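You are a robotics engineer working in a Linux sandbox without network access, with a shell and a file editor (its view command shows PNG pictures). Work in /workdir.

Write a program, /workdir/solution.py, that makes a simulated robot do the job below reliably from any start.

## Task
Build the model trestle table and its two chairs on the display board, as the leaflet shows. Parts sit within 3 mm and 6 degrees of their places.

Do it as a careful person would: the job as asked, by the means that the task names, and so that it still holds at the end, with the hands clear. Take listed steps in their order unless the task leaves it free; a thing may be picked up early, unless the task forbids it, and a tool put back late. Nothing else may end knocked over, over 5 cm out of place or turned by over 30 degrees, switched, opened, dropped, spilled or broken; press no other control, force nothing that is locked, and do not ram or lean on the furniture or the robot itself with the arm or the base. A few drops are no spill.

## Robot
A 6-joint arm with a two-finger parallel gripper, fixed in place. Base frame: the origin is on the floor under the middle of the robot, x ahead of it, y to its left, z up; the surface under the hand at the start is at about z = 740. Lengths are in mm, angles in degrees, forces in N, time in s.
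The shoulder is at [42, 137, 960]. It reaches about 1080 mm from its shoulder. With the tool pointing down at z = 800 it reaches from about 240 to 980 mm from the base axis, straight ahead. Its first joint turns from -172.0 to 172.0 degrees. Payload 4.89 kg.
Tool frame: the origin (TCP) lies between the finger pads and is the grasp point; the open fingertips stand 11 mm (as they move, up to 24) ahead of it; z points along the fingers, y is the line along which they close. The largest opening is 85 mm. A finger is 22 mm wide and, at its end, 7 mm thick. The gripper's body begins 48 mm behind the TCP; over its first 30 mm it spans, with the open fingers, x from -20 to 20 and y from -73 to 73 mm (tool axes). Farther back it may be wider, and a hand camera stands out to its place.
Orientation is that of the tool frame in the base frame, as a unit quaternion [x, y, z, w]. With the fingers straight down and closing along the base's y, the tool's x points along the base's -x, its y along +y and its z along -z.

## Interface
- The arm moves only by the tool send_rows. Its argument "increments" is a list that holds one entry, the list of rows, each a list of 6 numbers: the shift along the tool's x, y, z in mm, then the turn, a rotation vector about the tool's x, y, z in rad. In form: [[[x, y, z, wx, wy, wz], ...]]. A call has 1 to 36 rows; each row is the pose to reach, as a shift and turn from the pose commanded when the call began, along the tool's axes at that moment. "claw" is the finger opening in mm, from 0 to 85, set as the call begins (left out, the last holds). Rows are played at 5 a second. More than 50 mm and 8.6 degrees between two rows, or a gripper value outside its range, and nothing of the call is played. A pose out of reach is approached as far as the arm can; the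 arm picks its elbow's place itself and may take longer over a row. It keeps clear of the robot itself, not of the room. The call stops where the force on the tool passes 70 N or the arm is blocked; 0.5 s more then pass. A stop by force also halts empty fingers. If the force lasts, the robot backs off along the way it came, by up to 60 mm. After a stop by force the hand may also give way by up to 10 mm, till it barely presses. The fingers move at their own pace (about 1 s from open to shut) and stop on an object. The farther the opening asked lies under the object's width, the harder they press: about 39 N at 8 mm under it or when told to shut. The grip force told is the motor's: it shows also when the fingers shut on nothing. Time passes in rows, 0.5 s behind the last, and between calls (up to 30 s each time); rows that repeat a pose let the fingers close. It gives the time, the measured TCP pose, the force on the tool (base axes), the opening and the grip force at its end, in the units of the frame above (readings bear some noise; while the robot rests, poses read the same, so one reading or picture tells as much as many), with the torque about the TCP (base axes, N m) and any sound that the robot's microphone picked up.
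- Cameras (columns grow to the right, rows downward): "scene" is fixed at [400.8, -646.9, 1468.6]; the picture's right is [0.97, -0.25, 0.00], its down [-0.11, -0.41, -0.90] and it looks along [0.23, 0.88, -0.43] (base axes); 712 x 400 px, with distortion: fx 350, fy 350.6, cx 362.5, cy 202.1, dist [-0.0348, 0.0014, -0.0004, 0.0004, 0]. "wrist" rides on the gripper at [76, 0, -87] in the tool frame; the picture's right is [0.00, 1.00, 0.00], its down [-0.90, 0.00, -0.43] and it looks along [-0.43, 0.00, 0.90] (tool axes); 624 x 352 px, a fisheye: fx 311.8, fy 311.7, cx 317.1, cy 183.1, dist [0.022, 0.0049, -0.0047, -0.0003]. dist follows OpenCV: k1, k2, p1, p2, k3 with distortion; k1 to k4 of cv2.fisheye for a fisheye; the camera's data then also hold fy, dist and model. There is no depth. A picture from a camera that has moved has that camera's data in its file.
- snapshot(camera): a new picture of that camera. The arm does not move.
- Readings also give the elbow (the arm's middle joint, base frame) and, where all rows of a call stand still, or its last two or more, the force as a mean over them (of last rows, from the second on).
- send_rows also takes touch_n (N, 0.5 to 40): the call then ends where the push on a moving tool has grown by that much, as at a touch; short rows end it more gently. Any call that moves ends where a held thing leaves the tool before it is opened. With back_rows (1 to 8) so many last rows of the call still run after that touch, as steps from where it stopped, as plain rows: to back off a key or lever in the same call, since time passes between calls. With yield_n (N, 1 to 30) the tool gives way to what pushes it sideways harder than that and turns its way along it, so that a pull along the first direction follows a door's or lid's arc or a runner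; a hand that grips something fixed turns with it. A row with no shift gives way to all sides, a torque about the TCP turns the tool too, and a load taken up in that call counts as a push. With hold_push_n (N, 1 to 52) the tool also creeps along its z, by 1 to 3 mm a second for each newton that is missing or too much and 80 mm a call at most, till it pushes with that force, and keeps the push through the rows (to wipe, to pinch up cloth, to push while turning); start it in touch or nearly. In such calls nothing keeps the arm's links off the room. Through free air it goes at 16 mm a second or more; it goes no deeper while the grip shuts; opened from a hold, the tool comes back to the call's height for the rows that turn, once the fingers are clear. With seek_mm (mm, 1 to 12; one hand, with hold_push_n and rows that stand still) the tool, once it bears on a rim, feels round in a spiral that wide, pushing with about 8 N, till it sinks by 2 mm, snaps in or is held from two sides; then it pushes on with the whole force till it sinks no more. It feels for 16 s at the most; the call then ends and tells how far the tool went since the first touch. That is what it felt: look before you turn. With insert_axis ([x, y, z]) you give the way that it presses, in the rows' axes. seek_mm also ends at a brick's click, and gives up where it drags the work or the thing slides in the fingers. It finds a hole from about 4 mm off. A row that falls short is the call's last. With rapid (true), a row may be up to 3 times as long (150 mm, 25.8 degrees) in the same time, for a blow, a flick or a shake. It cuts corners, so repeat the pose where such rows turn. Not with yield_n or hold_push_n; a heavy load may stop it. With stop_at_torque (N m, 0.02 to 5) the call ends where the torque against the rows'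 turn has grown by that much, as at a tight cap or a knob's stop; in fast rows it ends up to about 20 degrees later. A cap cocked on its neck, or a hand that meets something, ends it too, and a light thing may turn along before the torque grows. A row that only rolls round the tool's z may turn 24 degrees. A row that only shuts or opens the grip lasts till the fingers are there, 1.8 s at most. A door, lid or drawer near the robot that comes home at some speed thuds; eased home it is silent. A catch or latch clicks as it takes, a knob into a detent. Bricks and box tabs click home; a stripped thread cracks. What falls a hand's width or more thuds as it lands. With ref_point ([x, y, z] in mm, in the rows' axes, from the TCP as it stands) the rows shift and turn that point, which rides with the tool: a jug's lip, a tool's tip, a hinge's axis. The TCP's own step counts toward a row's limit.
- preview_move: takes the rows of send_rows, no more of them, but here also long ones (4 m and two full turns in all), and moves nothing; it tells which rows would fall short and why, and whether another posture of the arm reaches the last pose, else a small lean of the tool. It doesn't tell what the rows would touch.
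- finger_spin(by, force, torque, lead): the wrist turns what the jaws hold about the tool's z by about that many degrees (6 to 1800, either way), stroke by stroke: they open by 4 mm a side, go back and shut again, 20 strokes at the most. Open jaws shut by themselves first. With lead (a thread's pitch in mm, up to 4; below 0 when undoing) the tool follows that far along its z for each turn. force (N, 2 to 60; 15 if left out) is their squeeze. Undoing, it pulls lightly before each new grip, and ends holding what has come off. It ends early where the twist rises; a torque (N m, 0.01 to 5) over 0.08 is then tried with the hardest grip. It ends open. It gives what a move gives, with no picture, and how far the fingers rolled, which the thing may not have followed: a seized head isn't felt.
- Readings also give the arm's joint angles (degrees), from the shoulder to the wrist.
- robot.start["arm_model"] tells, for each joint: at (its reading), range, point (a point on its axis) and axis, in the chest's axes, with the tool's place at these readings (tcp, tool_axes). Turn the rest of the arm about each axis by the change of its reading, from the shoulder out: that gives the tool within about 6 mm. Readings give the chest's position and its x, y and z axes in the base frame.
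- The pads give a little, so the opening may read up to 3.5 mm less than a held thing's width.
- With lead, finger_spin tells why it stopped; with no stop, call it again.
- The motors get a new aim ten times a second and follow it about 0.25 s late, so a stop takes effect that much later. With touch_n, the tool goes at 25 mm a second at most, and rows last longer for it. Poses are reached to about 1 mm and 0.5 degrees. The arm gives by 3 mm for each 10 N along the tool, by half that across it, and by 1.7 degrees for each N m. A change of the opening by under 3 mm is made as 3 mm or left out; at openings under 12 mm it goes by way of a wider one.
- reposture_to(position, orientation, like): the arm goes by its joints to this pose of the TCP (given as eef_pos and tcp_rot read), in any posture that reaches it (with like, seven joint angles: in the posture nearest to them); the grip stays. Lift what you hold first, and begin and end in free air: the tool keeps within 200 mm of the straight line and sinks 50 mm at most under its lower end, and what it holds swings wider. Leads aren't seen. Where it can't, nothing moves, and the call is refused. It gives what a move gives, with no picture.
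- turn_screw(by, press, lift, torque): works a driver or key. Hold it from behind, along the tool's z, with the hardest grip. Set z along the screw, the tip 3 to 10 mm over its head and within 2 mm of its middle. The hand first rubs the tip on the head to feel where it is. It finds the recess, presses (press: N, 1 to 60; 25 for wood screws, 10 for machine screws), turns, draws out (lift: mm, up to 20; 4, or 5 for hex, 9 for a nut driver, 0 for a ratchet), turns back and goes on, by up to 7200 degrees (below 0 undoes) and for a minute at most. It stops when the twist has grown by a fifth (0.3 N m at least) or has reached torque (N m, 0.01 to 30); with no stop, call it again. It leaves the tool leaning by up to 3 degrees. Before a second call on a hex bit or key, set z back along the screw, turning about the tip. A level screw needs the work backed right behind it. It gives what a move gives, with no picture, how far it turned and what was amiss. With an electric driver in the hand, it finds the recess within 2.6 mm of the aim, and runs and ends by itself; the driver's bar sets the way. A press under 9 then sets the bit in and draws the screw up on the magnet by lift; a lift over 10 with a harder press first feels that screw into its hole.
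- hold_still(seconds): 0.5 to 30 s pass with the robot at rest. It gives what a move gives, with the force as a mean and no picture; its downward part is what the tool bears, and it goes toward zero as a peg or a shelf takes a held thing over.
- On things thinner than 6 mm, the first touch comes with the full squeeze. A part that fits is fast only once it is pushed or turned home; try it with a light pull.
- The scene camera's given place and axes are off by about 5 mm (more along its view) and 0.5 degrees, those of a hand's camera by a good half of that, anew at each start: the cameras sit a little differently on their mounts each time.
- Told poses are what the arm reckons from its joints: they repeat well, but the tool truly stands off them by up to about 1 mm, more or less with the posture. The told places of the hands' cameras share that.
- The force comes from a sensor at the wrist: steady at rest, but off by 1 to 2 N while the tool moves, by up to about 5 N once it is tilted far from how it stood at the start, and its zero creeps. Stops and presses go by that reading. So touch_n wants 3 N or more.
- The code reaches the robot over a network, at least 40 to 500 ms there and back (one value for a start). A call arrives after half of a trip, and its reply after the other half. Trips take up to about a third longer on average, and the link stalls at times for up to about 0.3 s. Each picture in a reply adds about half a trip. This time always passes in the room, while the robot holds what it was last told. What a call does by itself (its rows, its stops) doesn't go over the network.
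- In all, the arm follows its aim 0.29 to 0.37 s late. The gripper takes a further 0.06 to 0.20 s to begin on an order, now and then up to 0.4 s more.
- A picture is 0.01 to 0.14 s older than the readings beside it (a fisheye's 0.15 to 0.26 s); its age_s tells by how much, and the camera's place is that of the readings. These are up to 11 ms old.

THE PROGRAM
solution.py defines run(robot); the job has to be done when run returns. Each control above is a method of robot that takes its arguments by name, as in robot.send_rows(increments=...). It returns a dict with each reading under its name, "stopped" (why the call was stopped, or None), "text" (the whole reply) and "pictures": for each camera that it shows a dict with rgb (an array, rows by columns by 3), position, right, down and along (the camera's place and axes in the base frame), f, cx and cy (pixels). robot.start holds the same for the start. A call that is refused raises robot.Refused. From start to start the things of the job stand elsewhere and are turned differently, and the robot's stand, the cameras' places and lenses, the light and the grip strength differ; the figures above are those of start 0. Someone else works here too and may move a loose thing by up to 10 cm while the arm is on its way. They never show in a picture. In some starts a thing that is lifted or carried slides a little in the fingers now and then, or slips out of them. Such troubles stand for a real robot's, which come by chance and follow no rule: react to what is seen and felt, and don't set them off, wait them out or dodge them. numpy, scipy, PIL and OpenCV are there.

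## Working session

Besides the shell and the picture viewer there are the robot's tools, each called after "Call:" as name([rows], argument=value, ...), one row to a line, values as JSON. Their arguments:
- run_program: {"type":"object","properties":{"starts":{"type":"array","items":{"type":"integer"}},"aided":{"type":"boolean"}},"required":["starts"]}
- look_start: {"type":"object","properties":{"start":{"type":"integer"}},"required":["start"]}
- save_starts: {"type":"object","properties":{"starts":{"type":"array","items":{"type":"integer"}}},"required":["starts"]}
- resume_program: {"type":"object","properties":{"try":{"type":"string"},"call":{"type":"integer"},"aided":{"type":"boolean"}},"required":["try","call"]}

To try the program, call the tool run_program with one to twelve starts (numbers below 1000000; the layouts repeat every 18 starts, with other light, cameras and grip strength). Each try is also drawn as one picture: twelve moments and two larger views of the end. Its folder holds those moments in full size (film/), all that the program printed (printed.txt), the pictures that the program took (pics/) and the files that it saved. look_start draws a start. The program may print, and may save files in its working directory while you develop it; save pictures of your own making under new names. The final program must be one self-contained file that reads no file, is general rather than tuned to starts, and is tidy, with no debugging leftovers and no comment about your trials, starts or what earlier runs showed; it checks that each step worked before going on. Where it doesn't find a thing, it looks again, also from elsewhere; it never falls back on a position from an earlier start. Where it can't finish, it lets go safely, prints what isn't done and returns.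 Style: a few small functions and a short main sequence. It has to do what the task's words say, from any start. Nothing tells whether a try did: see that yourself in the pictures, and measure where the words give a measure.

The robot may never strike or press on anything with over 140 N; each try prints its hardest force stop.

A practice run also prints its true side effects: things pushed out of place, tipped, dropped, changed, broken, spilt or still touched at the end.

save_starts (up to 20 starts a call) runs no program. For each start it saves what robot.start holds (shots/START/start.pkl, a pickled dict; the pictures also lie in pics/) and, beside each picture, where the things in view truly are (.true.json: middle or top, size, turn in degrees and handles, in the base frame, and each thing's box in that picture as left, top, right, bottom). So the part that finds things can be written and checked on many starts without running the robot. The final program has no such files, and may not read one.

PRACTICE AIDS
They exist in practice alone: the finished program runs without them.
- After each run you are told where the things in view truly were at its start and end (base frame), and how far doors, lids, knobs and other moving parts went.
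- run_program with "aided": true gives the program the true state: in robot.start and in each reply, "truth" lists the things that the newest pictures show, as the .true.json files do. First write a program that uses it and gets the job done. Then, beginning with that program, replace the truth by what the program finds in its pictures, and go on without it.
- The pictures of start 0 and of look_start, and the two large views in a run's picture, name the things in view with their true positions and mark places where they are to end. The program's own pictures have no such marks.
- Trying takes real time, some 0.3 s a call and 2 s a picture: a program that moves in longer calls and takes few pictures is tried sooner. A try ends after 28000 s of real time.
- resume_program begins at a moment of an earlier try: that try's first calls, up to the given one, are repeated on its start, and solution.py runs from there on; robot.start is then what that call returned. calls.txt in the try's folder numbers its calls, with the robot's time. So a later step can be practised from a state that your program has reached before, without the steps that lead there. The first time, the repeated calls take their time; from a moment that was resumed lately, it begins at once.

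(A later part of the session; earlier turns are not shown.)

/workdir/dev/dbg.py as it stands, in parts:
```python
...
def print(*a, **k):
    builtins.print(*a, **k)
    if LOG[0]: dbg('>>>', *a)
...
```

View /workdir/runs/026_start77/film.png

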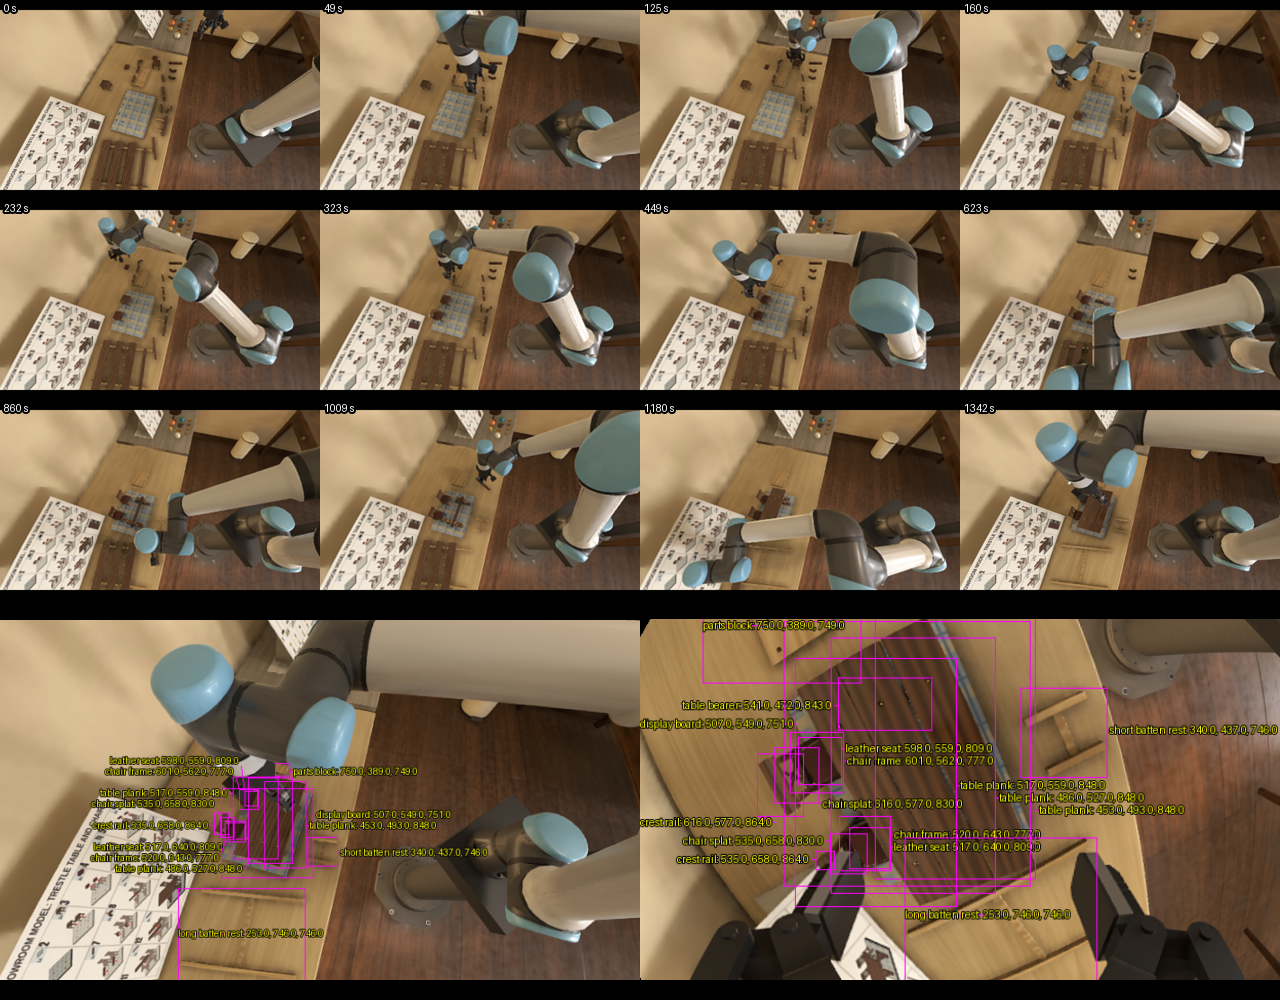

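Call:
run_program(starts=[81,82,83,84,85,86,87,88,89])

```text
start 81: the program ran to its end; ended at 2205 s after 856 calls; force stops 0; side effects: none; picture: runs/027_start81/film.png
truly, at the start (base frame, mm): table foot middle [529.0, 296.0, 750.0], turned -125.0 degrees; lower arch middle [613.0, 314.0, 766.0], turned -151.0 degrees; upper arch middle [916.0, 462.0, 759.0], turned 172.0 degrees; table bearer middle [395.0, 378.0, 748.0], turned -133.0 degrees; chair frame middle [687.0, 339.0, 769.0], turned -42.0 degrees; chair splat middle [790.0, 459.0, 776.0], turned -32.0 degrees; crest rail middle [722.0, 608.0, 748.0], turned -64.0 degrees; leather seat middle [904.0, 575.0, 747.0], turned -163.0 degrees; table foot middle [829.0, 75.0, 750.0], turned -166.0 degrees; lower arch middle [686.0, 201.0, 766.0], turned 153.0 degrees; upper arch middle [955.0, 355.0, 759.0], turned 8.0 degrees; table bearer middle [437.0, 397.0, 760.0], turned 51.0 degrees; chair frame middle [808.0, 205.0, 769.0], turned 86.0 degrees; chair splat middle [871.0, 408.0, 776.0], turned -32.0 degrees; crest rail middle [722.0, 266.0, 748.0], turned -11.0 degrees; leather seat middle [919.0, 211.0, 747.0], turned 115.0 degrees
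truly, at the end (base frame, mm): table foot middle [501.0, 582.0, 764.0], turned -45.0 degrees; lower arch middle [611.0, 472.0, 792.0], turned -45.0 degrees; table bearer middle [612.0, 472.0, 843.0], turned -45.0 degrees; chair frame middle [590.0, 644.0, 777.0], turned -45.0 degrees; chair splat middle [605.0, 659.0, 830.0], turned -45.0 degrees; crest rail middle [605.0, 659.0, 864.0], turned -45.0 degrees; leather seat middle [670.0, 558.0, 809.0], turned 135.0 degrees; table foot middle [611.0, 472.0, 764.0], turned -45.0 degrees; lower arch middle [501.0, 582.0, 792.0], turned 135.0 degrees; chair frame middle [672.0, 561.0, 777.0], turned -45.0 degrees; chair splat middle [687.0, 576.0, 830.0], turned -45.0 degrees; crest rail middle [687.0, 576.0, 864.0], turned -44.0 degrees; leather seat middle [587.0, 641.0, 809.0], turned 135.0 degrees; table stretcher middle [556.0, 527.0, 800.0], turned 135.0 degrees; table plank middle [557.0, 527.0, 848.0], turned 135.0 degrees; table plank middle [589.0, 560.0, 848.0], turned 135.0 degrees
the seat has slipped from the fingers
the plank has slipped from the fingers
the plank has slipped from the fingers
the table and both chairs are built

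start 82: the program ran to its end; ended at 1385 s after 532 calls; force stops 0; side effects: none; picture: runs/027_start82/film.png
truly, at the start (base frame, mm): table foot middle [575.0, 183.0, 750.0], turned -132.0 degrees; lower arch middle [754.0, 129.0, 766.0], turned -158.0 degrees; upper arch middle [825.0, 46.0, 759.0], turned -112.0 degrees; table bearer middle [443.0, 336.0, 760.0], turned 45.0 degrees; chair frame middle [901.0, 400.0, 769.0], turned -126.0 degrees; chair splat middle [780.0, 389.0, 776.0], turned -42.0 degrees; crest rail middle [788.0, 551.0, 748.0], turned -27.0 degrees; leather seat middle [835.0, 138.0, 747.0], turned -62.0 degrees; table foot middle [684.0, 97.0, 750.0], turned 53.0 degrees; lower arch middle [916.0, 206.0, 766.0], turned -146.0 degrees; upper arch middle [848.0, 95.0, 760.0], turned -142.0 degrees; table bearer middle [366.0, 334.0, 748.0], turned -130.0 degrees; chair frame middle [634.0, 242.0, 769.0], turned 117.0 degrees; chair splat middle [851.0, 325.0, 776.0], turned -42.0 degrees; crest rail middle [765.0, 217.0, 748.0], turned 62.0 degrees; leather seat middle [981.0, 316.0, 747.0], turned -72.0 degrees
truly, at the end (base frame, mm): table foot middle [610.0, 401.0, 764.0], turned -45.0 degrees; lower arch middle [610.0, 402.0, 792.0], turned -45.0 degrees; table bearer middle [610.0, 402.0, 843.0], turned 136.0 degrees; chair frame middle [672.0, 491.0, 777.0], turned -45.0 degrees; chair splat middle [605.0, 587.0, 830.0], turned -46.0 degrees; crest rail middle [687.0, 505.0, 864.0], turned -45.0 degrees; leather seat middle [587.0, 570.0, 809.0], turned -45.0 degrees; table foot middle [500.0, 512.0, 764.0], turned 135.0 degrees; lower arch middle [500.0, 512.0, 792.0], turned -45.0 degrees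; chair frame middle [590.0, 573.0, 777.0], turned -45.0 degrees; chair splat middle [687.0, 505.0, 830.0], turned -45.0 degrees; crest rail middle [604.0, 587.0, 864.0], turned 134.0 degrees; leather seat middle [668.0, 488.0, 809.0], turned -45.0 degrees; table stretcher middle [555.0, 457.0, 800.0], turned 135.0 degrees; table plank middle [587.0, 490.0, 848.0], turned 135.0 degrees; table plank middle [523.0, 424.0, 848.0], turned 135.0 degrees
the upper is not where it was seen
the table and both chairs are built

start 83: the program ran to its end; ended at 1300 s after 565 calls; force stops 0; side effects: none; picture: runs/027_start83/film.png
truly, at the start (base frame, mm): table foot middle [467.0, 268.0, 750.0], turned 54.0 degrees; lower arch middle [507.0, 310.0, 766.0], turned -136.0 degrees; upper arch middle [424.0, 376.0, 759.0], turned 14.0 degrees; table bearer middle [241.0, 549.0, 748.0], turned 77.0 degrees; chair frame middle [677.0, 275.0, 769.0], turned -52.0 degrees; chair splat middle [684.0, 484.0, 776.0], turned -11.0 degrees; crest rail middle [859.0, 238.0, 748.0], turned -35.0 degrees; leather seat middle [680.0, 94.0, 747.0], turned 29.0 degrees; table foot middle [591.0, 167.0, 750.0], turned -112.0 degrees; lower arch middle [540.0, 383.0, 766.0], turned -128.0 degrees; upper arch middle [728.0, 147.0, 759.0], turned 40.0 degrees; table bearer middle [600.0, 663.0, 748.0], turned -120.0 degrees; chair frame middle [613.0, 338.0, 769.0], turned 134.0 degrees; chair splat middle [778.0, 465.0, 776.0], turned -11.0 degrees; crest rail middle [359.0, 357.0, 748.0], turned 5.0 degrees; leather seat middle [867.0, 513.0, 747.0], turned -142.0 degrees
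truly, at the end (base frame, mm): table foot middle [394.0, 618.0, 764.0], turned 135.0 degrees; lower arch middle [504.0, 508.0, 792.0], turned -45.0 degrees; table bearer middle [505.0, 507.0, 843.0], turned 136.0 degrees; chair frame middle [484.0, 679.0, 777.0], turned -45.0 degrees; chair splat middle [499.0, 694.0, 830.0], turned -45.0 degrees; crest rail middle [582.0, 612.0, 864.0], turned -46.0 degrees; leather seat middle [481.0, 676.0, 809.0], turned 135.0 degrees; table foot middle [504.0, 507.0, 764.0], turned -45.0 degrees; lower arch middle [394.0, 618.0, 792.0], turned -45.0 degrees; chair frame middle [566.0, 597.0, 777.0], turned -45.0 degrees; chair splat middle [582.0, 612.0, 830.0], turned -45.0 degrees; crest rail middle [499.0, 694.0, 864.0], turned -45.0 degrees; leather seat middle [564.0, 594.0, 809.0], turned 135.0 degrees; table stretcher middle [449.0, 563.0, 800.0], turned 135.0 degrees; table plank middle [450.0, 563.0, 848.0], turned 135.0 degrees; table plank middle [482.0, 595.0, 848.0], turned 135.0 degrees
the frame is not where it was seen
the table and both chairs are built

start 84: the program ran to its end; ended at 1548 s after 649 calls; force stops 0; side effects: none; picture: runs/027_start84/film.png
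truly, at the start (base frame, mm): table foot middle [564.0, 87.0, 750.0], turned -129.0 degrees; lower arch middle [615.0, 140.0, 766.0], turned 114.0 degrees; upper arch middle [474.0, 169.0, 759.0], turned -132.0 degrees; table bearer middle [342.0, 285.0, 748.0], turned 52.0 degrees; chair frame middle [651.0, 251.0, 769.0], turned -21.0 degrees; chair splat middle [768.0, 329.0, 776.0], turned -47.0 degrees; crest rail middle [671.0, 525.0, 748.0], turned -34.0 degrees; leather seat middle [863.0, 311.0, 747.0], turned -43.0 degrees; table foot middle [716.0, 36.0, 750.0], turned 162.0 degrees; lower arch middle [499.0, 233.0, 766.0], turned -114.0 degrees; upper arch middle [768.0, 133.0, 759.0], turned -139.0 degrees; table bearer middle [401.0, 354.0, 760.0], turned 38.0 degrees; chair frame middle [810.0, 562.0, 769.0], turned -77.0 degrees; chair splat middle [834.0, 259.0, 776.0], turned -47.0 degrees; crest rail middle [884.0, 144.0, 748.0], turned 41.0 degrees; leather seat middle [695.0, 156.0, 747.0], turned 138.0 degrees
truly, at the end (base frame, mm): table foot middle [465.0, 476.0, 764.0], turned -45.0 degrees; lower arch middle [465.0, 477.0, 792.0], turned 135.0 degrees; table bearer middle [574.0, 366.0, 843.0], turned -45.0 degrees; chair frame middle [555.0, 538.0, 777.0], turned -45.0 degrees; chair splat middle [570.0, 553.0, 830.0], turned -45.0 degrees; crest rail middle [651.0, 471.0, 864.0], turned -45.0 degrees; leather seat middle [634.0, 453.0, 809.0], turned -45.0 degrees; table foot middle [575.0, 366.0, 764.0], turned 135.0 degrees; lower arch middle [574.0, 366.0, 792.0], turned -45.0 degrees; chair frame middle [637.0, 456.0, 777.0], turned -45.0 degrees; chair splat middle [651.0, 471.0, 830.0], turned -45.0 degrees; crest rail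 middle [570.0, 553.0, 864.0], turned 135.0 degrees; leather seat middle [552.0, 535.0, 809.0], turned 135.0 degrees; table stretcher middle [519.0, 421.0, 800.0], turned 135.0 degrees; table plank middle [487.0, 389.0, 848.0], turned 135.0 degrees; table plank middle [520.0, 421.0, 848.0], turned 134.0 degrees
the bearer is not where it was seen
the bearer is not where it was seen
the plank was not gripped as planned
the plank has slipped from the fingers
the table and both chairs are built

start 85: the program ran to its end; ended at 1412 s after 523 calls; force stops 0; side effects: none; picture: runs/027_start85/film.png
truly, at the start (base frame, mm): table foot middle [632.0, 190.0, 750.0], turned 137.0 degrees; lower arch middle [601.0, 254.0, 766.0], turned 140.0 degrees; upper arch middle [716.0, 463.0, 759.0], turned -144.0 degrees; table bearer middle [340.0, 360.0, 760.0], turned 32.0 degrees; chair frame middle [865.0, 155.0, 769.0], turned 37.0 degrees; chair splat middle [730.0, 370.0, 776.0], turned -50.0 degrees; crest rail middle [615.0, 71.0, 748.0], turned -139.0 degrees; leather seat middle [745.0, 166.0, 747.0], turned 44.0 degrees; table foot middle [459.0, 263.0, 750.0], turned -51.0 degrees; lower arch middle [723.0, 74.0, 766.0], turned -130.0 degrees; upper arch middle [844.0, 371.0, 759.0], turned -149.0 degrees; table bearer middle [381.0, 385.0, 760.0], turned 32.0 degrees; chair frame middle [724.0, 543.0, 769.0], turned 126.0 degrees; chair splat middle [792.0, 297.0, 776.0], turned -50.0 degrees; crest rail middle [917.0, 115.0, 748.0], turned 71.0 degrees; leather seat middle [555.0, 197.0, 747.0], turned 139.0 degrees
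truly, at the end (base frame, mm): table foot middle [540.0, 401.0, 764.0], turned 135.0 degrees; lower arch middle [430.0, 512.0, 792.0], turned 135.0 degrees; chair frame middle [519.0, 573.0, 777.0], turned -45.0 degrees; chair splat middle [617.0, 506.0, 830.0], turned -45.0 degrees; crest rail middle [534.0, 588.0, 864.0], turned -45.0 degrees; leather seat middle [598.0, 487.0, 809.0], turned -45.0 degrees; table foot middle [429.0, 512.0, 764.0], turned -45.0 degrees; lower arch middle [540.0, 401.0, 792.0], turned -45.0 degrees; table bearer middle [540.0, 402.0, 843.0], turned -45.0 degrees; chair frame middle [601.0, 491.0, 777.0], turned -45.0 degrees; chair splat middle [534.0, 588.0, 830.0], turned -45.0 degrees; crest rail middle [616.0, 506.0, 864.0], turned 134.0 degrees; leather seat middle [516.0, 570.0, 809.0], turned 135.0 degrees; table stretcher middle [485.0, 457.0, 800.0], turned 135.0 degrees; table plank middle [485.0, 457.0, 848.0], turned 135.0 degrees; table plank middle [453.0, 425.0, 848.0], turned 135.0 degrees
the table and both chairs are built

start 86: the program ran to its end; ended at 1230 s after 518 calls; force stops 0; side effects: none; picture: runs/027_start86/film.png
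truly, at the start (base frame, mm): table foot middle [487.0, 290.0, 750.0], turned 120.0 degrees; lower arch middle [841.0, 428.0, 766.0], turned 93.0 degrees; upper arch middle [772.0, 136.0, 759.0], turned 91.0 degrees; table bearer middle [358.0, 364.0, 756.0], turned -103.0 degrees; chair frame middle [591.0, 345.0, 769.0], turned -96.0 degrees; chair splat middle [715.0, 444.0, 776.0], turned -46.0 degrees; crest rail middle [535.0, 207.0, 748.0], turned 114.0 degrees; leather seat middle [680.0, 209.0, 747.0], turned -128.0 degrees; table foot middle [625.0, 133.0, 750.0], turned 83.0 degrees; lower arch middle [938.0, 397.0, 766.0], turned -71.0 degrees; upper arch middle [718.0, 258.0, 759.0], turned -114.0 degrees; table bearer middle [360.0, 477.0, 757.0], turned 49.0 degrees; chair frame middle [890.0, 247.0, 769.0], turned 74.0 degrees; chair splat middle [782.0, 374.0, 776.0], turned -46.0 degrees; crest rail middle [738.0, 67.0, 748.0], turned -117.0 degrees; leather seat middle [834.0, 180.0, 747.0], turned 83.0 degrees
truly, at the end (base frame, mm): table foot middle [430.0, 582.0, 764.0], turned 135.0 degrees; chair frame middle [519.0, 643.0, 777.0], turned -45.0 degrees; chair splat middle [534.0, 658.0, 830.0], turned -45.0 degrees; crest rail middle [616.0, 577.0, 864.0], turned 135.0 degrees; leather seat middle [516.0, 641.0, 809.0], turned 135.0 degrees; table foot middle [540.0, 472.0, 764.0], turned 135.0 degrees; table bearer middle [540.0, 473.0, 843.0], turned 135.0 degrees; chair frame middle [602.0, 561.0, 777.0], turned -45.0 degrees; chair splat middle [616.0, 577.0, 830.0], turned -45.0 degrees; crest rail middle [534.0, 658.0, 864.0], turned -45.0 degrees; leather seat middle [599.0, 559.0, 809.0], turned 135.0 degrees; table plank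 middle [485.0, 528.0, 848.0], turned 135.0 degrees; table plank middle [517.0, 561.0, 848.0], turned 135.0 degrees; table plank middle [453.0, 495.0, 848.0], turned 135.0 degrees; display board middle [507.0, 549.0, 751.0], turned -45.0 degrees; short batten rest middle [396.0, 410.0, 746.0], turned -35.0 degrees
the table and both chairs are built

start 87: the program ran to its end; ended at 1154 s after 518 calls; force stops 0; side effects: none; picture: runs/027_start87/film.png
truly, at the start (base frame, mm): table foot middle [508.0, 157.0, 750.0], turned 44.0 degrees; lower arch middle [886.0, 193.0, 766.0], turned -100.0 degrees; upper arch middle [771.0, 409.0, 759.0], turned -110.0 degrees; table bearer middle [284.0, 421.0, 760.0], turned 50.0 degrees; chair frame middle [611.0, 297.0, 769.0], turned -141.0 degrees; chair splat middle [734.0, 361.0, 776.0], turned -43.0 degrees; crest rail middle [628.0, 199.0, 748.0], turned -106.0 degrees; leather seat middle [804.0, 22.0, 747.0], turned -55.0 degrees; table foot middle [705.0, -11.0, 750.0], turned -120.0 degrees; lower arch middle [842.0, 123.0, 766.0], turned -106.0 degrees; upper arch middle [735.0, 495.0, 759.0], turned 120.0 degrees; table bearer middle [336.0, 440.0, 760.0], turned 53.0 degrees; chair frame middle [732.0, 155.0, 769.0], turned -108.0 degrees; chair splat middle [804.0, 296.0, 776.0], turned -43.0 degrees; crest rail middle [619.0, 97.0, 748.0], turned 140.0 degrees; leather seat middle [411.0, 331.0, 747.0], turned 160.0 degrees
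truly, at the end (base frame, mm): table foot middle [429.0, 512.0, 764.0], turned 135.0 degrees; lower arch middle [540.0, 401.0, 792.0], turned -45.0 degrees; chair frame middle [601.0, 491.0, 777.0], turned -45.0 degrees; chair splat middle [534.0, 588.0, 830.0], turned -46.0 degrees; crest rail middle [534.0, 588.0, 864.0], turned -46.0 degrees; leather seat middle [598.0, 488.0, 809.0], turned -45.0 degrees; table foot middle [540.0, 401.0, 764.0], turned -45.0 degrees; lower arch middle [430.0, 512.0, 792.0], turned -45.0 degrees; table bearer middle [540.0, 401.0, 843.0], turned 135.0 degrees; chair frame middle [519.0, 573.0, 777.0], turned -45.0 degrees; chair splat middle [616.0, 506.0, 830.0], turned -45.0 degrees; crest rail middle [616.0, 506.0, 864.0], turned 135.0 degrees; leather seat middle [516.0, 570.0, 809.0], turned 135.0 degrees; table stretcher middle [485.0, 457.0, 800.0], turned 135.0 degrees; table plank middle [486.0, 457.0, 848.0], turned 135.0 degrees; table plank middle [518.0, 489.0, 848.0], turned 135.0 degrees
the table and both chairs are built

start 88: the program ran to its end; ended at 1330 s after 555 calls; force stops 0; side effects: none; picture: runs/027_start88/film.png
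truly, at the start (base frame, mm): table foot middle [543.0, 167.0, 750.0], turned 53.0 degrees; lower arch middle [553.0, 252.0, 766.0], turned 30.0 degrees; upper arch middle [659.0, 372.0, 759.0], turned -60.0 degrees; table bearer middle [400.0, 222.0, 748.0], turned 33.0 degrees; chair frame middle [619.0, 290.0, 769.0], turned -49.0 degrees; chair splat middle [737.0, 373.0, 776.0], turned -45.0 degrees; crest rail middle [444.0, 254.0, 748.0], turned 151.0 degrees; leather seat middle [859.0, 375.0, 747.0], turned -3.0 degrees; table foot middle [696.0, 21.0, 750.0], turned -18.0 degrees; lower arch middle [711.0, 506.0, 766.0], turned -94.0 degrees; upper arch middle [786.0, 401.0, 759.0], turned -28.0 degrees; table bearer middle [387.0, 356.0, 760.0], turned 43.0 degrees; chair frame middle [713.0, 212.0, 769.0], turned 46.0 degrees; chair splat middle [805.0, 305.0, 776.0], turned -45.0 degrees; crest rail middle [830.0, 129.0, 748.0], turned -17.0 degrees; leather seat middle [652.0, 142.0, 747.0], turned 112.0 degrees
truly, at the end (base frame, mm): table foot middle [429.0, 512.0, 764.0], turned 135.0 degrees; lower arch middle [429.0, 511.0, 792.0], turned 136.0 degrees; table bearer middle [540.0, 401.0, 843.0], turned 136.0 degrees; chair frame middle [519.0, 573.0, 777.0], turned -45.0 degrees; chair splat middle [616.0, 505.0, 830.0], turned -44.0 degrees; crest rail middle [534.0, 588.0, 864.0], turned 135.0 degrees; leather seat middle [517.0, 570.0, 809.0], turned -45.0 degrees; table foot middle [540.0, 401.0, 764.0], turned -45.0 degrees; lower arch middle [540.0, 401.0, 792.0], turned -45.0 degrees; chair frame middle [601.0, 491.0, 777.0], turned -45.0 degrees; chair splat middle [534.0, 588.0, 830.0], turned -45.0 degrees; crest rail middle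 [616.0, 505.0, 864.0], turned -45.0 degrees; leather seat middle [598.0, 488.0, 809.0], turned 135.0 degrees; table stretcher middle [484.0, 457.0, 800.0], turned 135.0 degrees; table plank middle [485.0, 456.0, 848.0], turned 135.0 degrees; table plank middle [452.0, 423.0, 848.0], turned 135.0 degrees
the fingers met something beside the upper
the fingers met something beside the upper
the table and both chairs are built

start 89: the program ran to its end; ended at 1292 s after 571 calls; force stops 0; side effects: none; picture: runs/027_start89/film.png
truly, at the start (base frame, mm): table foot middle [576.0, 259.0, 750.0], turned 38.0 degrees; lower arch middle [688.0, 245.0, 766.0], turned -48.0 degrees; upper arch middle [766.0, 600.0, 759.0], turned -93.0 degrees; table bearer middle [579.0, 200.0, 748.0], turned 44.0 degrees; chair frame middle [671.0, 403.0, 769.0], turned -45.0 degrees; chair splat middle [763.0, 502.0, 776.0], turned -45.0 degrees; crest rail middle [522.0, 398.0, 748.0], turned -73.0 degrees; leather seat middle [834.0, 234.0, 747.0], turned 162.0 degrees; table foot middle [682.0, 154.0, 750.0], turned 51.0 degrees; lower arch middle [870.0, 346.0, 766.0], turned -76.0 degrees; upper arch middle [689.0, 317.0, 759.0], turned 104.0 degrees; table bearer middle [300.0, 544.0, 755.0], turned 76.0 degrees; chair frame middle [458.0, 359.0, 769.0], turned -177.0 degrees; chair splat middle [831.0, 434.0, 776.0], turned -45.0 degrees; crest rail middle [590.0, 331.0, 748.0], turned -91.0 degrees; leather seat middle [965.0, 524.0, 747.0], turned 169.0 degrees
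truly, at the end (base frame, mm): table foot middle [575.0, 507.0, 764.0], turned 135.0 degrees; chair frame middle [554.0, 679.0, 777.0], turned -45.0 degrees; chair splat middle [570.0, 694.0, 830.0], turned -45.0 degrees; crest rail middle [570.0, 693.0, 864.0], turned -45.0 degrees; leather seat middle [552.0, 676.0, 809.0], turned 134.0 degrees; table foot middle [465.0, 617.0, 764.0], turned 135.0 degrees; table bearer middle [577.0, 507.0, 843.0], turned 135.0 degrees; chair frame middle [636.0, 596.0, 777.0], turned -45.0 degrees; chair splat middle [651.0, 611.0, 830.0], turned -45.0 degrees; crest rail middle [651.0, 611.0, 864.0], turned -45.0 degrees; leather seat middle [634.0, 594.0, 809.0], turned -45.0 degrees; table plank middle [554.0, 594.0, 848.0], turned 136.0 degrees; table plank middle [521.0, 562.0, 848.0], turned 136.0 degrees; table plank middle [488.0, 529.0, 848.0], turned 136.0 degrees; display board middle [542.0, 585.0, 751.0], turned -45.0 degrees; short batten rest middle [367.0, 472.0, 746.0], turned -45.0 degrees
the table and both chairs are built
```

```bash
cd /workdir; cmp solution.py /tmp/final_v1.py && echo same; cat > /tmp/ends.py <<'EOF'
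import glob,json,numpy as np
# kind x y z yaw, copied from the "truly, at the end" lines
E={
72:"F637,455,777,-45 P570,553,830,-45 C651,470,864,135 S634,452,809,-45 f465,476,764,135 b576,367,843,-45 F555,538,777,-45 P652,470,830,-45 C570,552,864,-45 S552,535,809,135 p521,422,848,135 p553,454,848,135 p488,390,848,135",
73:"f574,507,764,135 l464,617,792,135 F636,597,777,-45 P569,694,830,-45 C651,612,864,134 S551,676,809,135 f464,618,764,135 l574,507,792,135 b575,507,843,135 F554,679,777,-45 P651,612,830,-45 C569,694,864,135 S633,594,809,135 s519,563,800,135 p519,562,848,135 p552,594,848,135",
74:"f611,472,764,135 F672,562,777,-45 P605,659,830,-45 C605,659,864,-45 S587,640,809,135 f500,582,764,135 b611,472,843,135 F590,643,777,-45 P687,577,830,-45 C687,577,864,135 S669,558,809,-45 p556,527,848,135 p588,559,848,135 p523,493,848,135",
75:"f464,476,764,135 l464,475,792,-45 F637,455,777,-45 P651,470,830,-45 C569,553,864,135 S551,535,809,-46 f575,366,764,135 l575,366,792,-45 b575,365,843,135 F554,538,777,-45 P569,552,830,-45 C651,470,864,134 S634,453,809,134 s520,421,800,-45 p552,452,848,-44 p488,387,848,-45",
76:"f719,-293,764,45 F891,-272,777,-135 P906,-287,830,-135 C905,-287,864,45 S806,-350,809,45 b719,-293,843,44 F809,-353,777,-135 P823,-368,830,-135 C823,-369,864,45 S887,-269,809,45 p774,-237,848,-135 p806,-270,848,-135 p742,-205,848,45",
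77:"F601,562,777,-45 P616,577,830,-45 C535,658,864,135 S517,640,809,135 b541,472,843,135 F520,643,777,-45 P535,658,830,-45 C616,577,864,-45 S598,559,809,135 p517,559,848,136 p486,527,848,136 p453,493,848,136",
78:"b434,437,843,135 F495,526,777,-45 P428,623,830,-45 C510,541,864,-45 S492,523,809,135 F413,608,777,-45 P510,541,830,-45 C428,623,864,-45 S411,605,809,-45 p379,493,848,135 p411,525,848,135 p347,459,848,135",
79:"f610,401,764,135 l610,401,792,-45 F672,491,777,-45 P687,506,830,-45 C688,506,864,135 S670,488,809,-45 f500,512,764,-45 l500,512,792,135 b611,401,843,135 F590,573,777,-45 P605,588,830,-45 C605,589,864,-45 S587,570,809,135 s556,457,800,135 p588,489,848,135 p556,456,848,135",
80:"f575,507,764,-45 l576,507,792,135 b577,507,843,135 F637,597,777,-45 P570,694,830,-45 C652,612,864,135 S552,677,809,-45 f465,617,764,-45 l466,618,792,-45 F555,679,777,-45 P652,612,830,-45 C570,694,864,135 S635,594,809,-45 s521,562,800,135 p522,562,848,135 p554,594,848,135",
81:"f501,582,764,-45 l611,472,792,-45 b612,472,843,-45 F590,644,777,-45 P605,659,830,-45 C605,659,864,-45 S670,558,809,135 f611,472,764,-45 l501,582,792,135 F672,561,777,-45 P687,576,830,-45 C687,576,864,-44 S587,641,809,135 s556,527,800,135 p557,527,848,135 p589,560,848,135",
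82:"f610,401,764,-45 l610,402,792,-45 b610,402,843,136 F672,491,777,-45 P605,587,830,-46 C687,505,864,-45 S587,570,809,-45 f500,512,764,135 l500,512,792,-45 F590,573,777,-45 P687,505,830,-45 C604,587,864,134 S668,488,809,-45 s555,457,800,135 p587,490,848,135 p523,424,848,135",
83:"f394,618,764,135 l504,508,792,-45 b505,507,843,136 F484,679,777,-45 P499,694,830,-45 C582,612,864,-46 S481,676,809,135 f504,507,764,-45 l394,618,792,-45 F566,597,777,-45 P582,612,830,-45 C499,694,864,-45 S564,594,809,135 s449,563,800,135 p450,563,848,135 p482,595,848,135",
84:"f465,476,764,-45 l465,477,792,135 b574,366,843,-45 F555,538,777,-45 P570,553,830,-45 C651,471,864,-45 S634,453,809,-45 f575,366,764,135 l574,366,792,-45 F637,456,777,-45 P651,471,830,-45 C570,553,864,135 S552,535,809,135 s519,421,800,135 p487,389,848,135 p520,421,848,134",
85:"f540,401,764,135 l430,512,792,135 F519,573,777,-45 P617,506,830,-45 C534,588,864,-45 S598,487,809,-45 f429,512,764,-45 l540,401,792,-45 b540,402,843,-45 F601,491,777,-45 P534,588,830,-45 C616,506,864,134 S516,570,809,135 s485,457,800,135 p485,457,848,135 p453,425,848,135",
86:"f430,582,764,135 F519,643,777,-45 P534,658,830,-45 C616,577,864,135 S516,641,809,135 f540,472,764,135 b540,473,843,135 F602,561,777,-45 P616,577,830,-45 C534,658,864,-45 S599,559,809,135 p485,528,848,135 p517,561,848,135 p453,495,848,135",
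87:"f429,512,764,135 l540,401,792,-45 F601,491,777,-45 P534,588,830,-46 C534,588,864,-46 S598,488,809,-45 f540,401,764,-45 l430,512,792,-45 b540,401,843,135 F519,573,777,-45 P616,506,830,-45 C616,506,864,135 S516,570,809,135 s485,457,800,135 p486,457,848,135 p518,489,848,135",
88:"f429,512,764,135 l429,511,792,136 b540,401,843,136 F519,573,777,-45 P616,505,830,-44 C534,588,864,135 S517,570,809,-45 f540,401,764,-45 l540,401,792,-45 F601,491,777,-45 P534,588,830,-45 C616,505,864,-45 S598,488,809,135 s484,457,800,135 p485,456,848,135 p452,423,848,135",
89:"f575,507,764,135 F554,679,777,-45 P570,694,830,-45 C570,693,864,-45 S552,676,809,134 f465,617,764,135 b577,507,843,135 F636,596,777,-45 P651,611,830,-45 C651,611,864,-45 S634,594,809,-45 p554,594,848,136 p521,562,848,136 p488,529,848,136"}
T=-31.6
two=lambda x,y,z:[(x,y,z),(-x,y,z)]
G={'F':two(58,74.8,777),'S':two(58,70.85,809),'P':two(58,95.95,830),'C':two(58,95.95,864),'f':two(78,T,764),'l':two(78,T,792),'b':two(78,T,843),'s':[(0,T,800)],'p':[(0,T+46.2*k,848) for k in(-1,0,1)]}
for st,s in E.items():
    yaw=-135 if st%18==4 else -45; c,n=np.cos(np.radians(yaw)),np.sin(np.radians(yaw)); R=np.array([[c,-n,0],[n,c,0],[0,0,1]])
    P=[(w[0],np.array(w[1:].split(','),float)) for w in s.split()]
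    # the board's place from the parts that sit directly in/on it (frames in its sockets)
    b=np.mean([v[:3] for k,v in P if k=='F'],0)-R@[0,74.8,777]
    err=[(min(np.linalg.norm(R@g+b-v[:3]) for g in G[k]),k) for k,v in P]
    ang=max(abs((v[3]-yaw+(180 if k=='F' else 90))%(360 if k=='F' else 180)-(180 if k=='F' else 90)) for k,v in P)
    print(st,'board',b[:2].round(1),'n',len(P),'worst mm %.1f (%s)'%max(err),'worst deg',ang)
EOF
python /tmp/ends.py
```

```text
same
72 board [543.1 443.6] n 13 worst mm 1.4 (p) worst deg 0.0
73 board [542.1 585.1] n 16 worst mm 1.5 (p) worst deg 1.0
74 board [578.1 549.6] n 14 worst mm 1.6 (p) worst deg 0.0
75 board [542.6 443.6] n 16 worst mm 2.1 (p) worst deg 1.0
76 board [ 797.1 -259.6] n 13 worst mm 1.4 (p) worst deg 1.0
77 board [507.6 549.6] n 12 worst mm 1.6 (p) worst deg 1.0
78 board [401.1 514.1] n 12 worst mm 1.3 (p) worst deg 0.0
79 board [578.1 479.1] n 16 worst mm 1.1 (l) worst deg 0.0
80 board [543.1 585.1] n 16 worst mm 1.5 (p) worst deg 0.0
81 board [578.1 549.6] n 16 worst mm 1.3 (p) worst deg 1.0
82 board [578.1 479.1] n 16 worst mm 1.5 (p) worst deg 1.0
83 board [472.1 585.1] n 16 worst mm 1.1 (f) worst deg 1.0
84 board [543.1 444.1] n 16 worst mm 2.0 (l) worst deg 1.0
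85 board [507.1 479.1] n 16 worst mm 1.3 (p) worst deg 1.0
86 board [507.6 549.1] n 14 worst mm 1.8 (p) worst deg 0.0
87 board [507.1 479.1] n 16 worst mm 1.3 (p) worst deg 1.0
88 board [507.1 479.1] n 16 worst mm 1.1 (l) worst deg 1.0
89 board [542.1 584.6] n 14 worst mm 2.1 (b) worst deg 1.0
```

```bash
cd /workdir && python - <<'EOF'
import cv2,glob,numpy as np
ims=[]
for st in range(72,90):
    d=glob.glob(f'runs/02[67]_start{st}')[0]
    fs=sorted(glob.glob(d+'/pics/*_wrist.png'),key=lambda f:int(f.split('/')[-1].split('_')[0]))
    im=cv2.imread(fs[-1])[::-1,::-1][20:,92:532]
    im=(255*(im/255.)**0.7).astype(np.uint8).copy(); im=cv2.resize(im,(330,249),interpolation=cv2.INTER_AREA)
    cv2.putText(im,str(st),(5,20),0,0.6,(255,255,255),2); ims.append(im)
cv2.imwrite('/tmp/o.png',np.vstack([np.hstack(ims[i:i+6]) for i in range(0,18,6)]))
EOF
```

```text
(no output)
```

View /tmp/o.png

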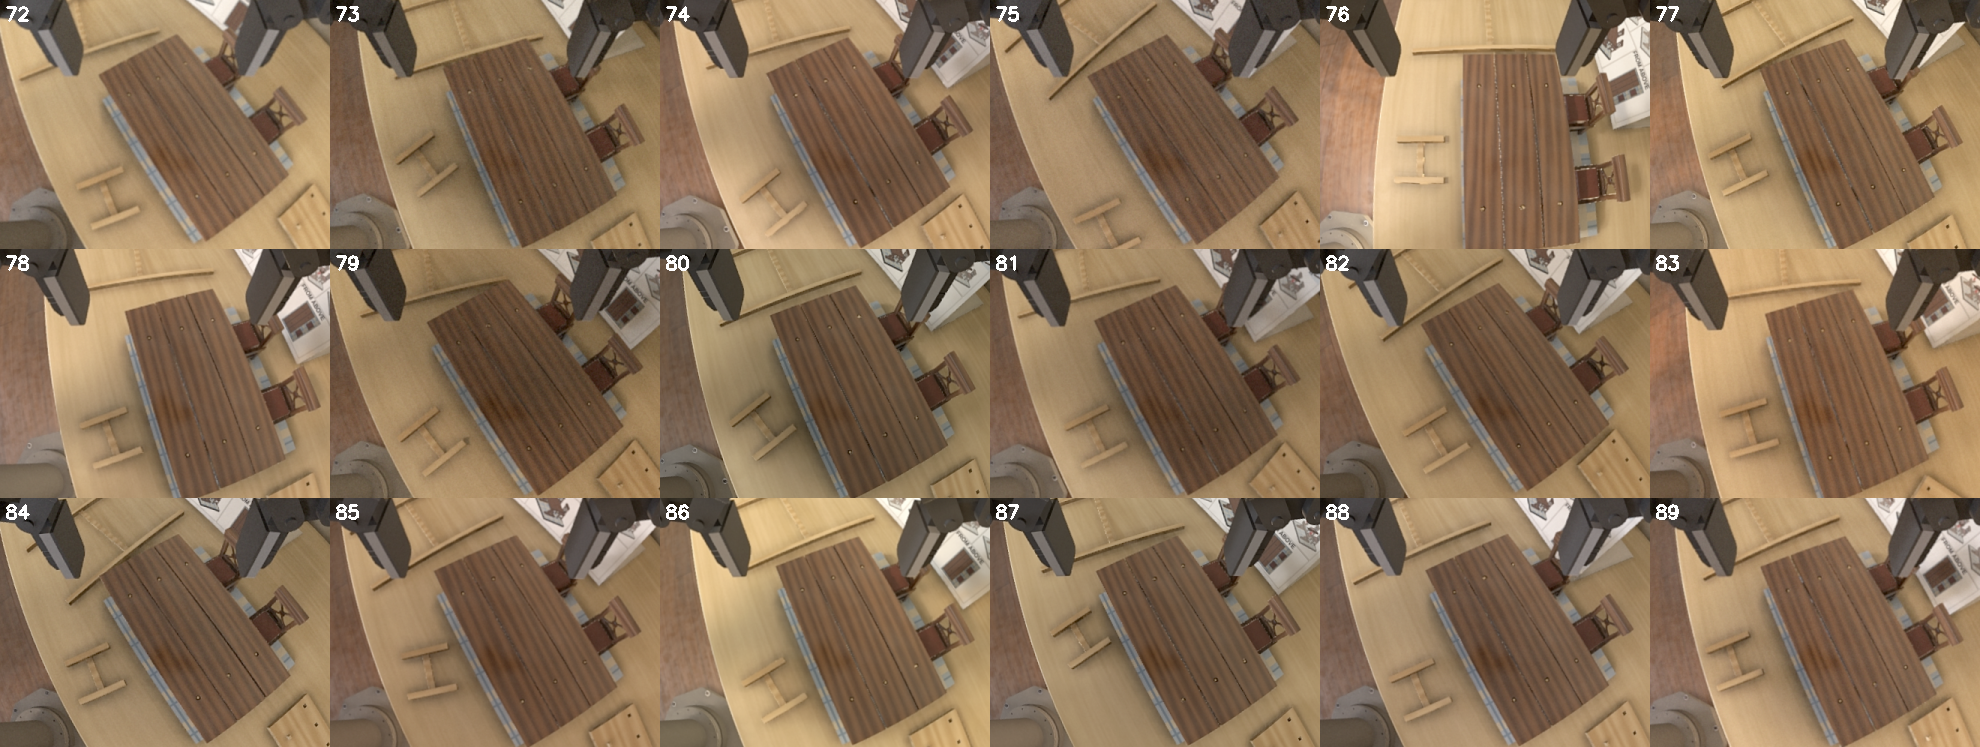

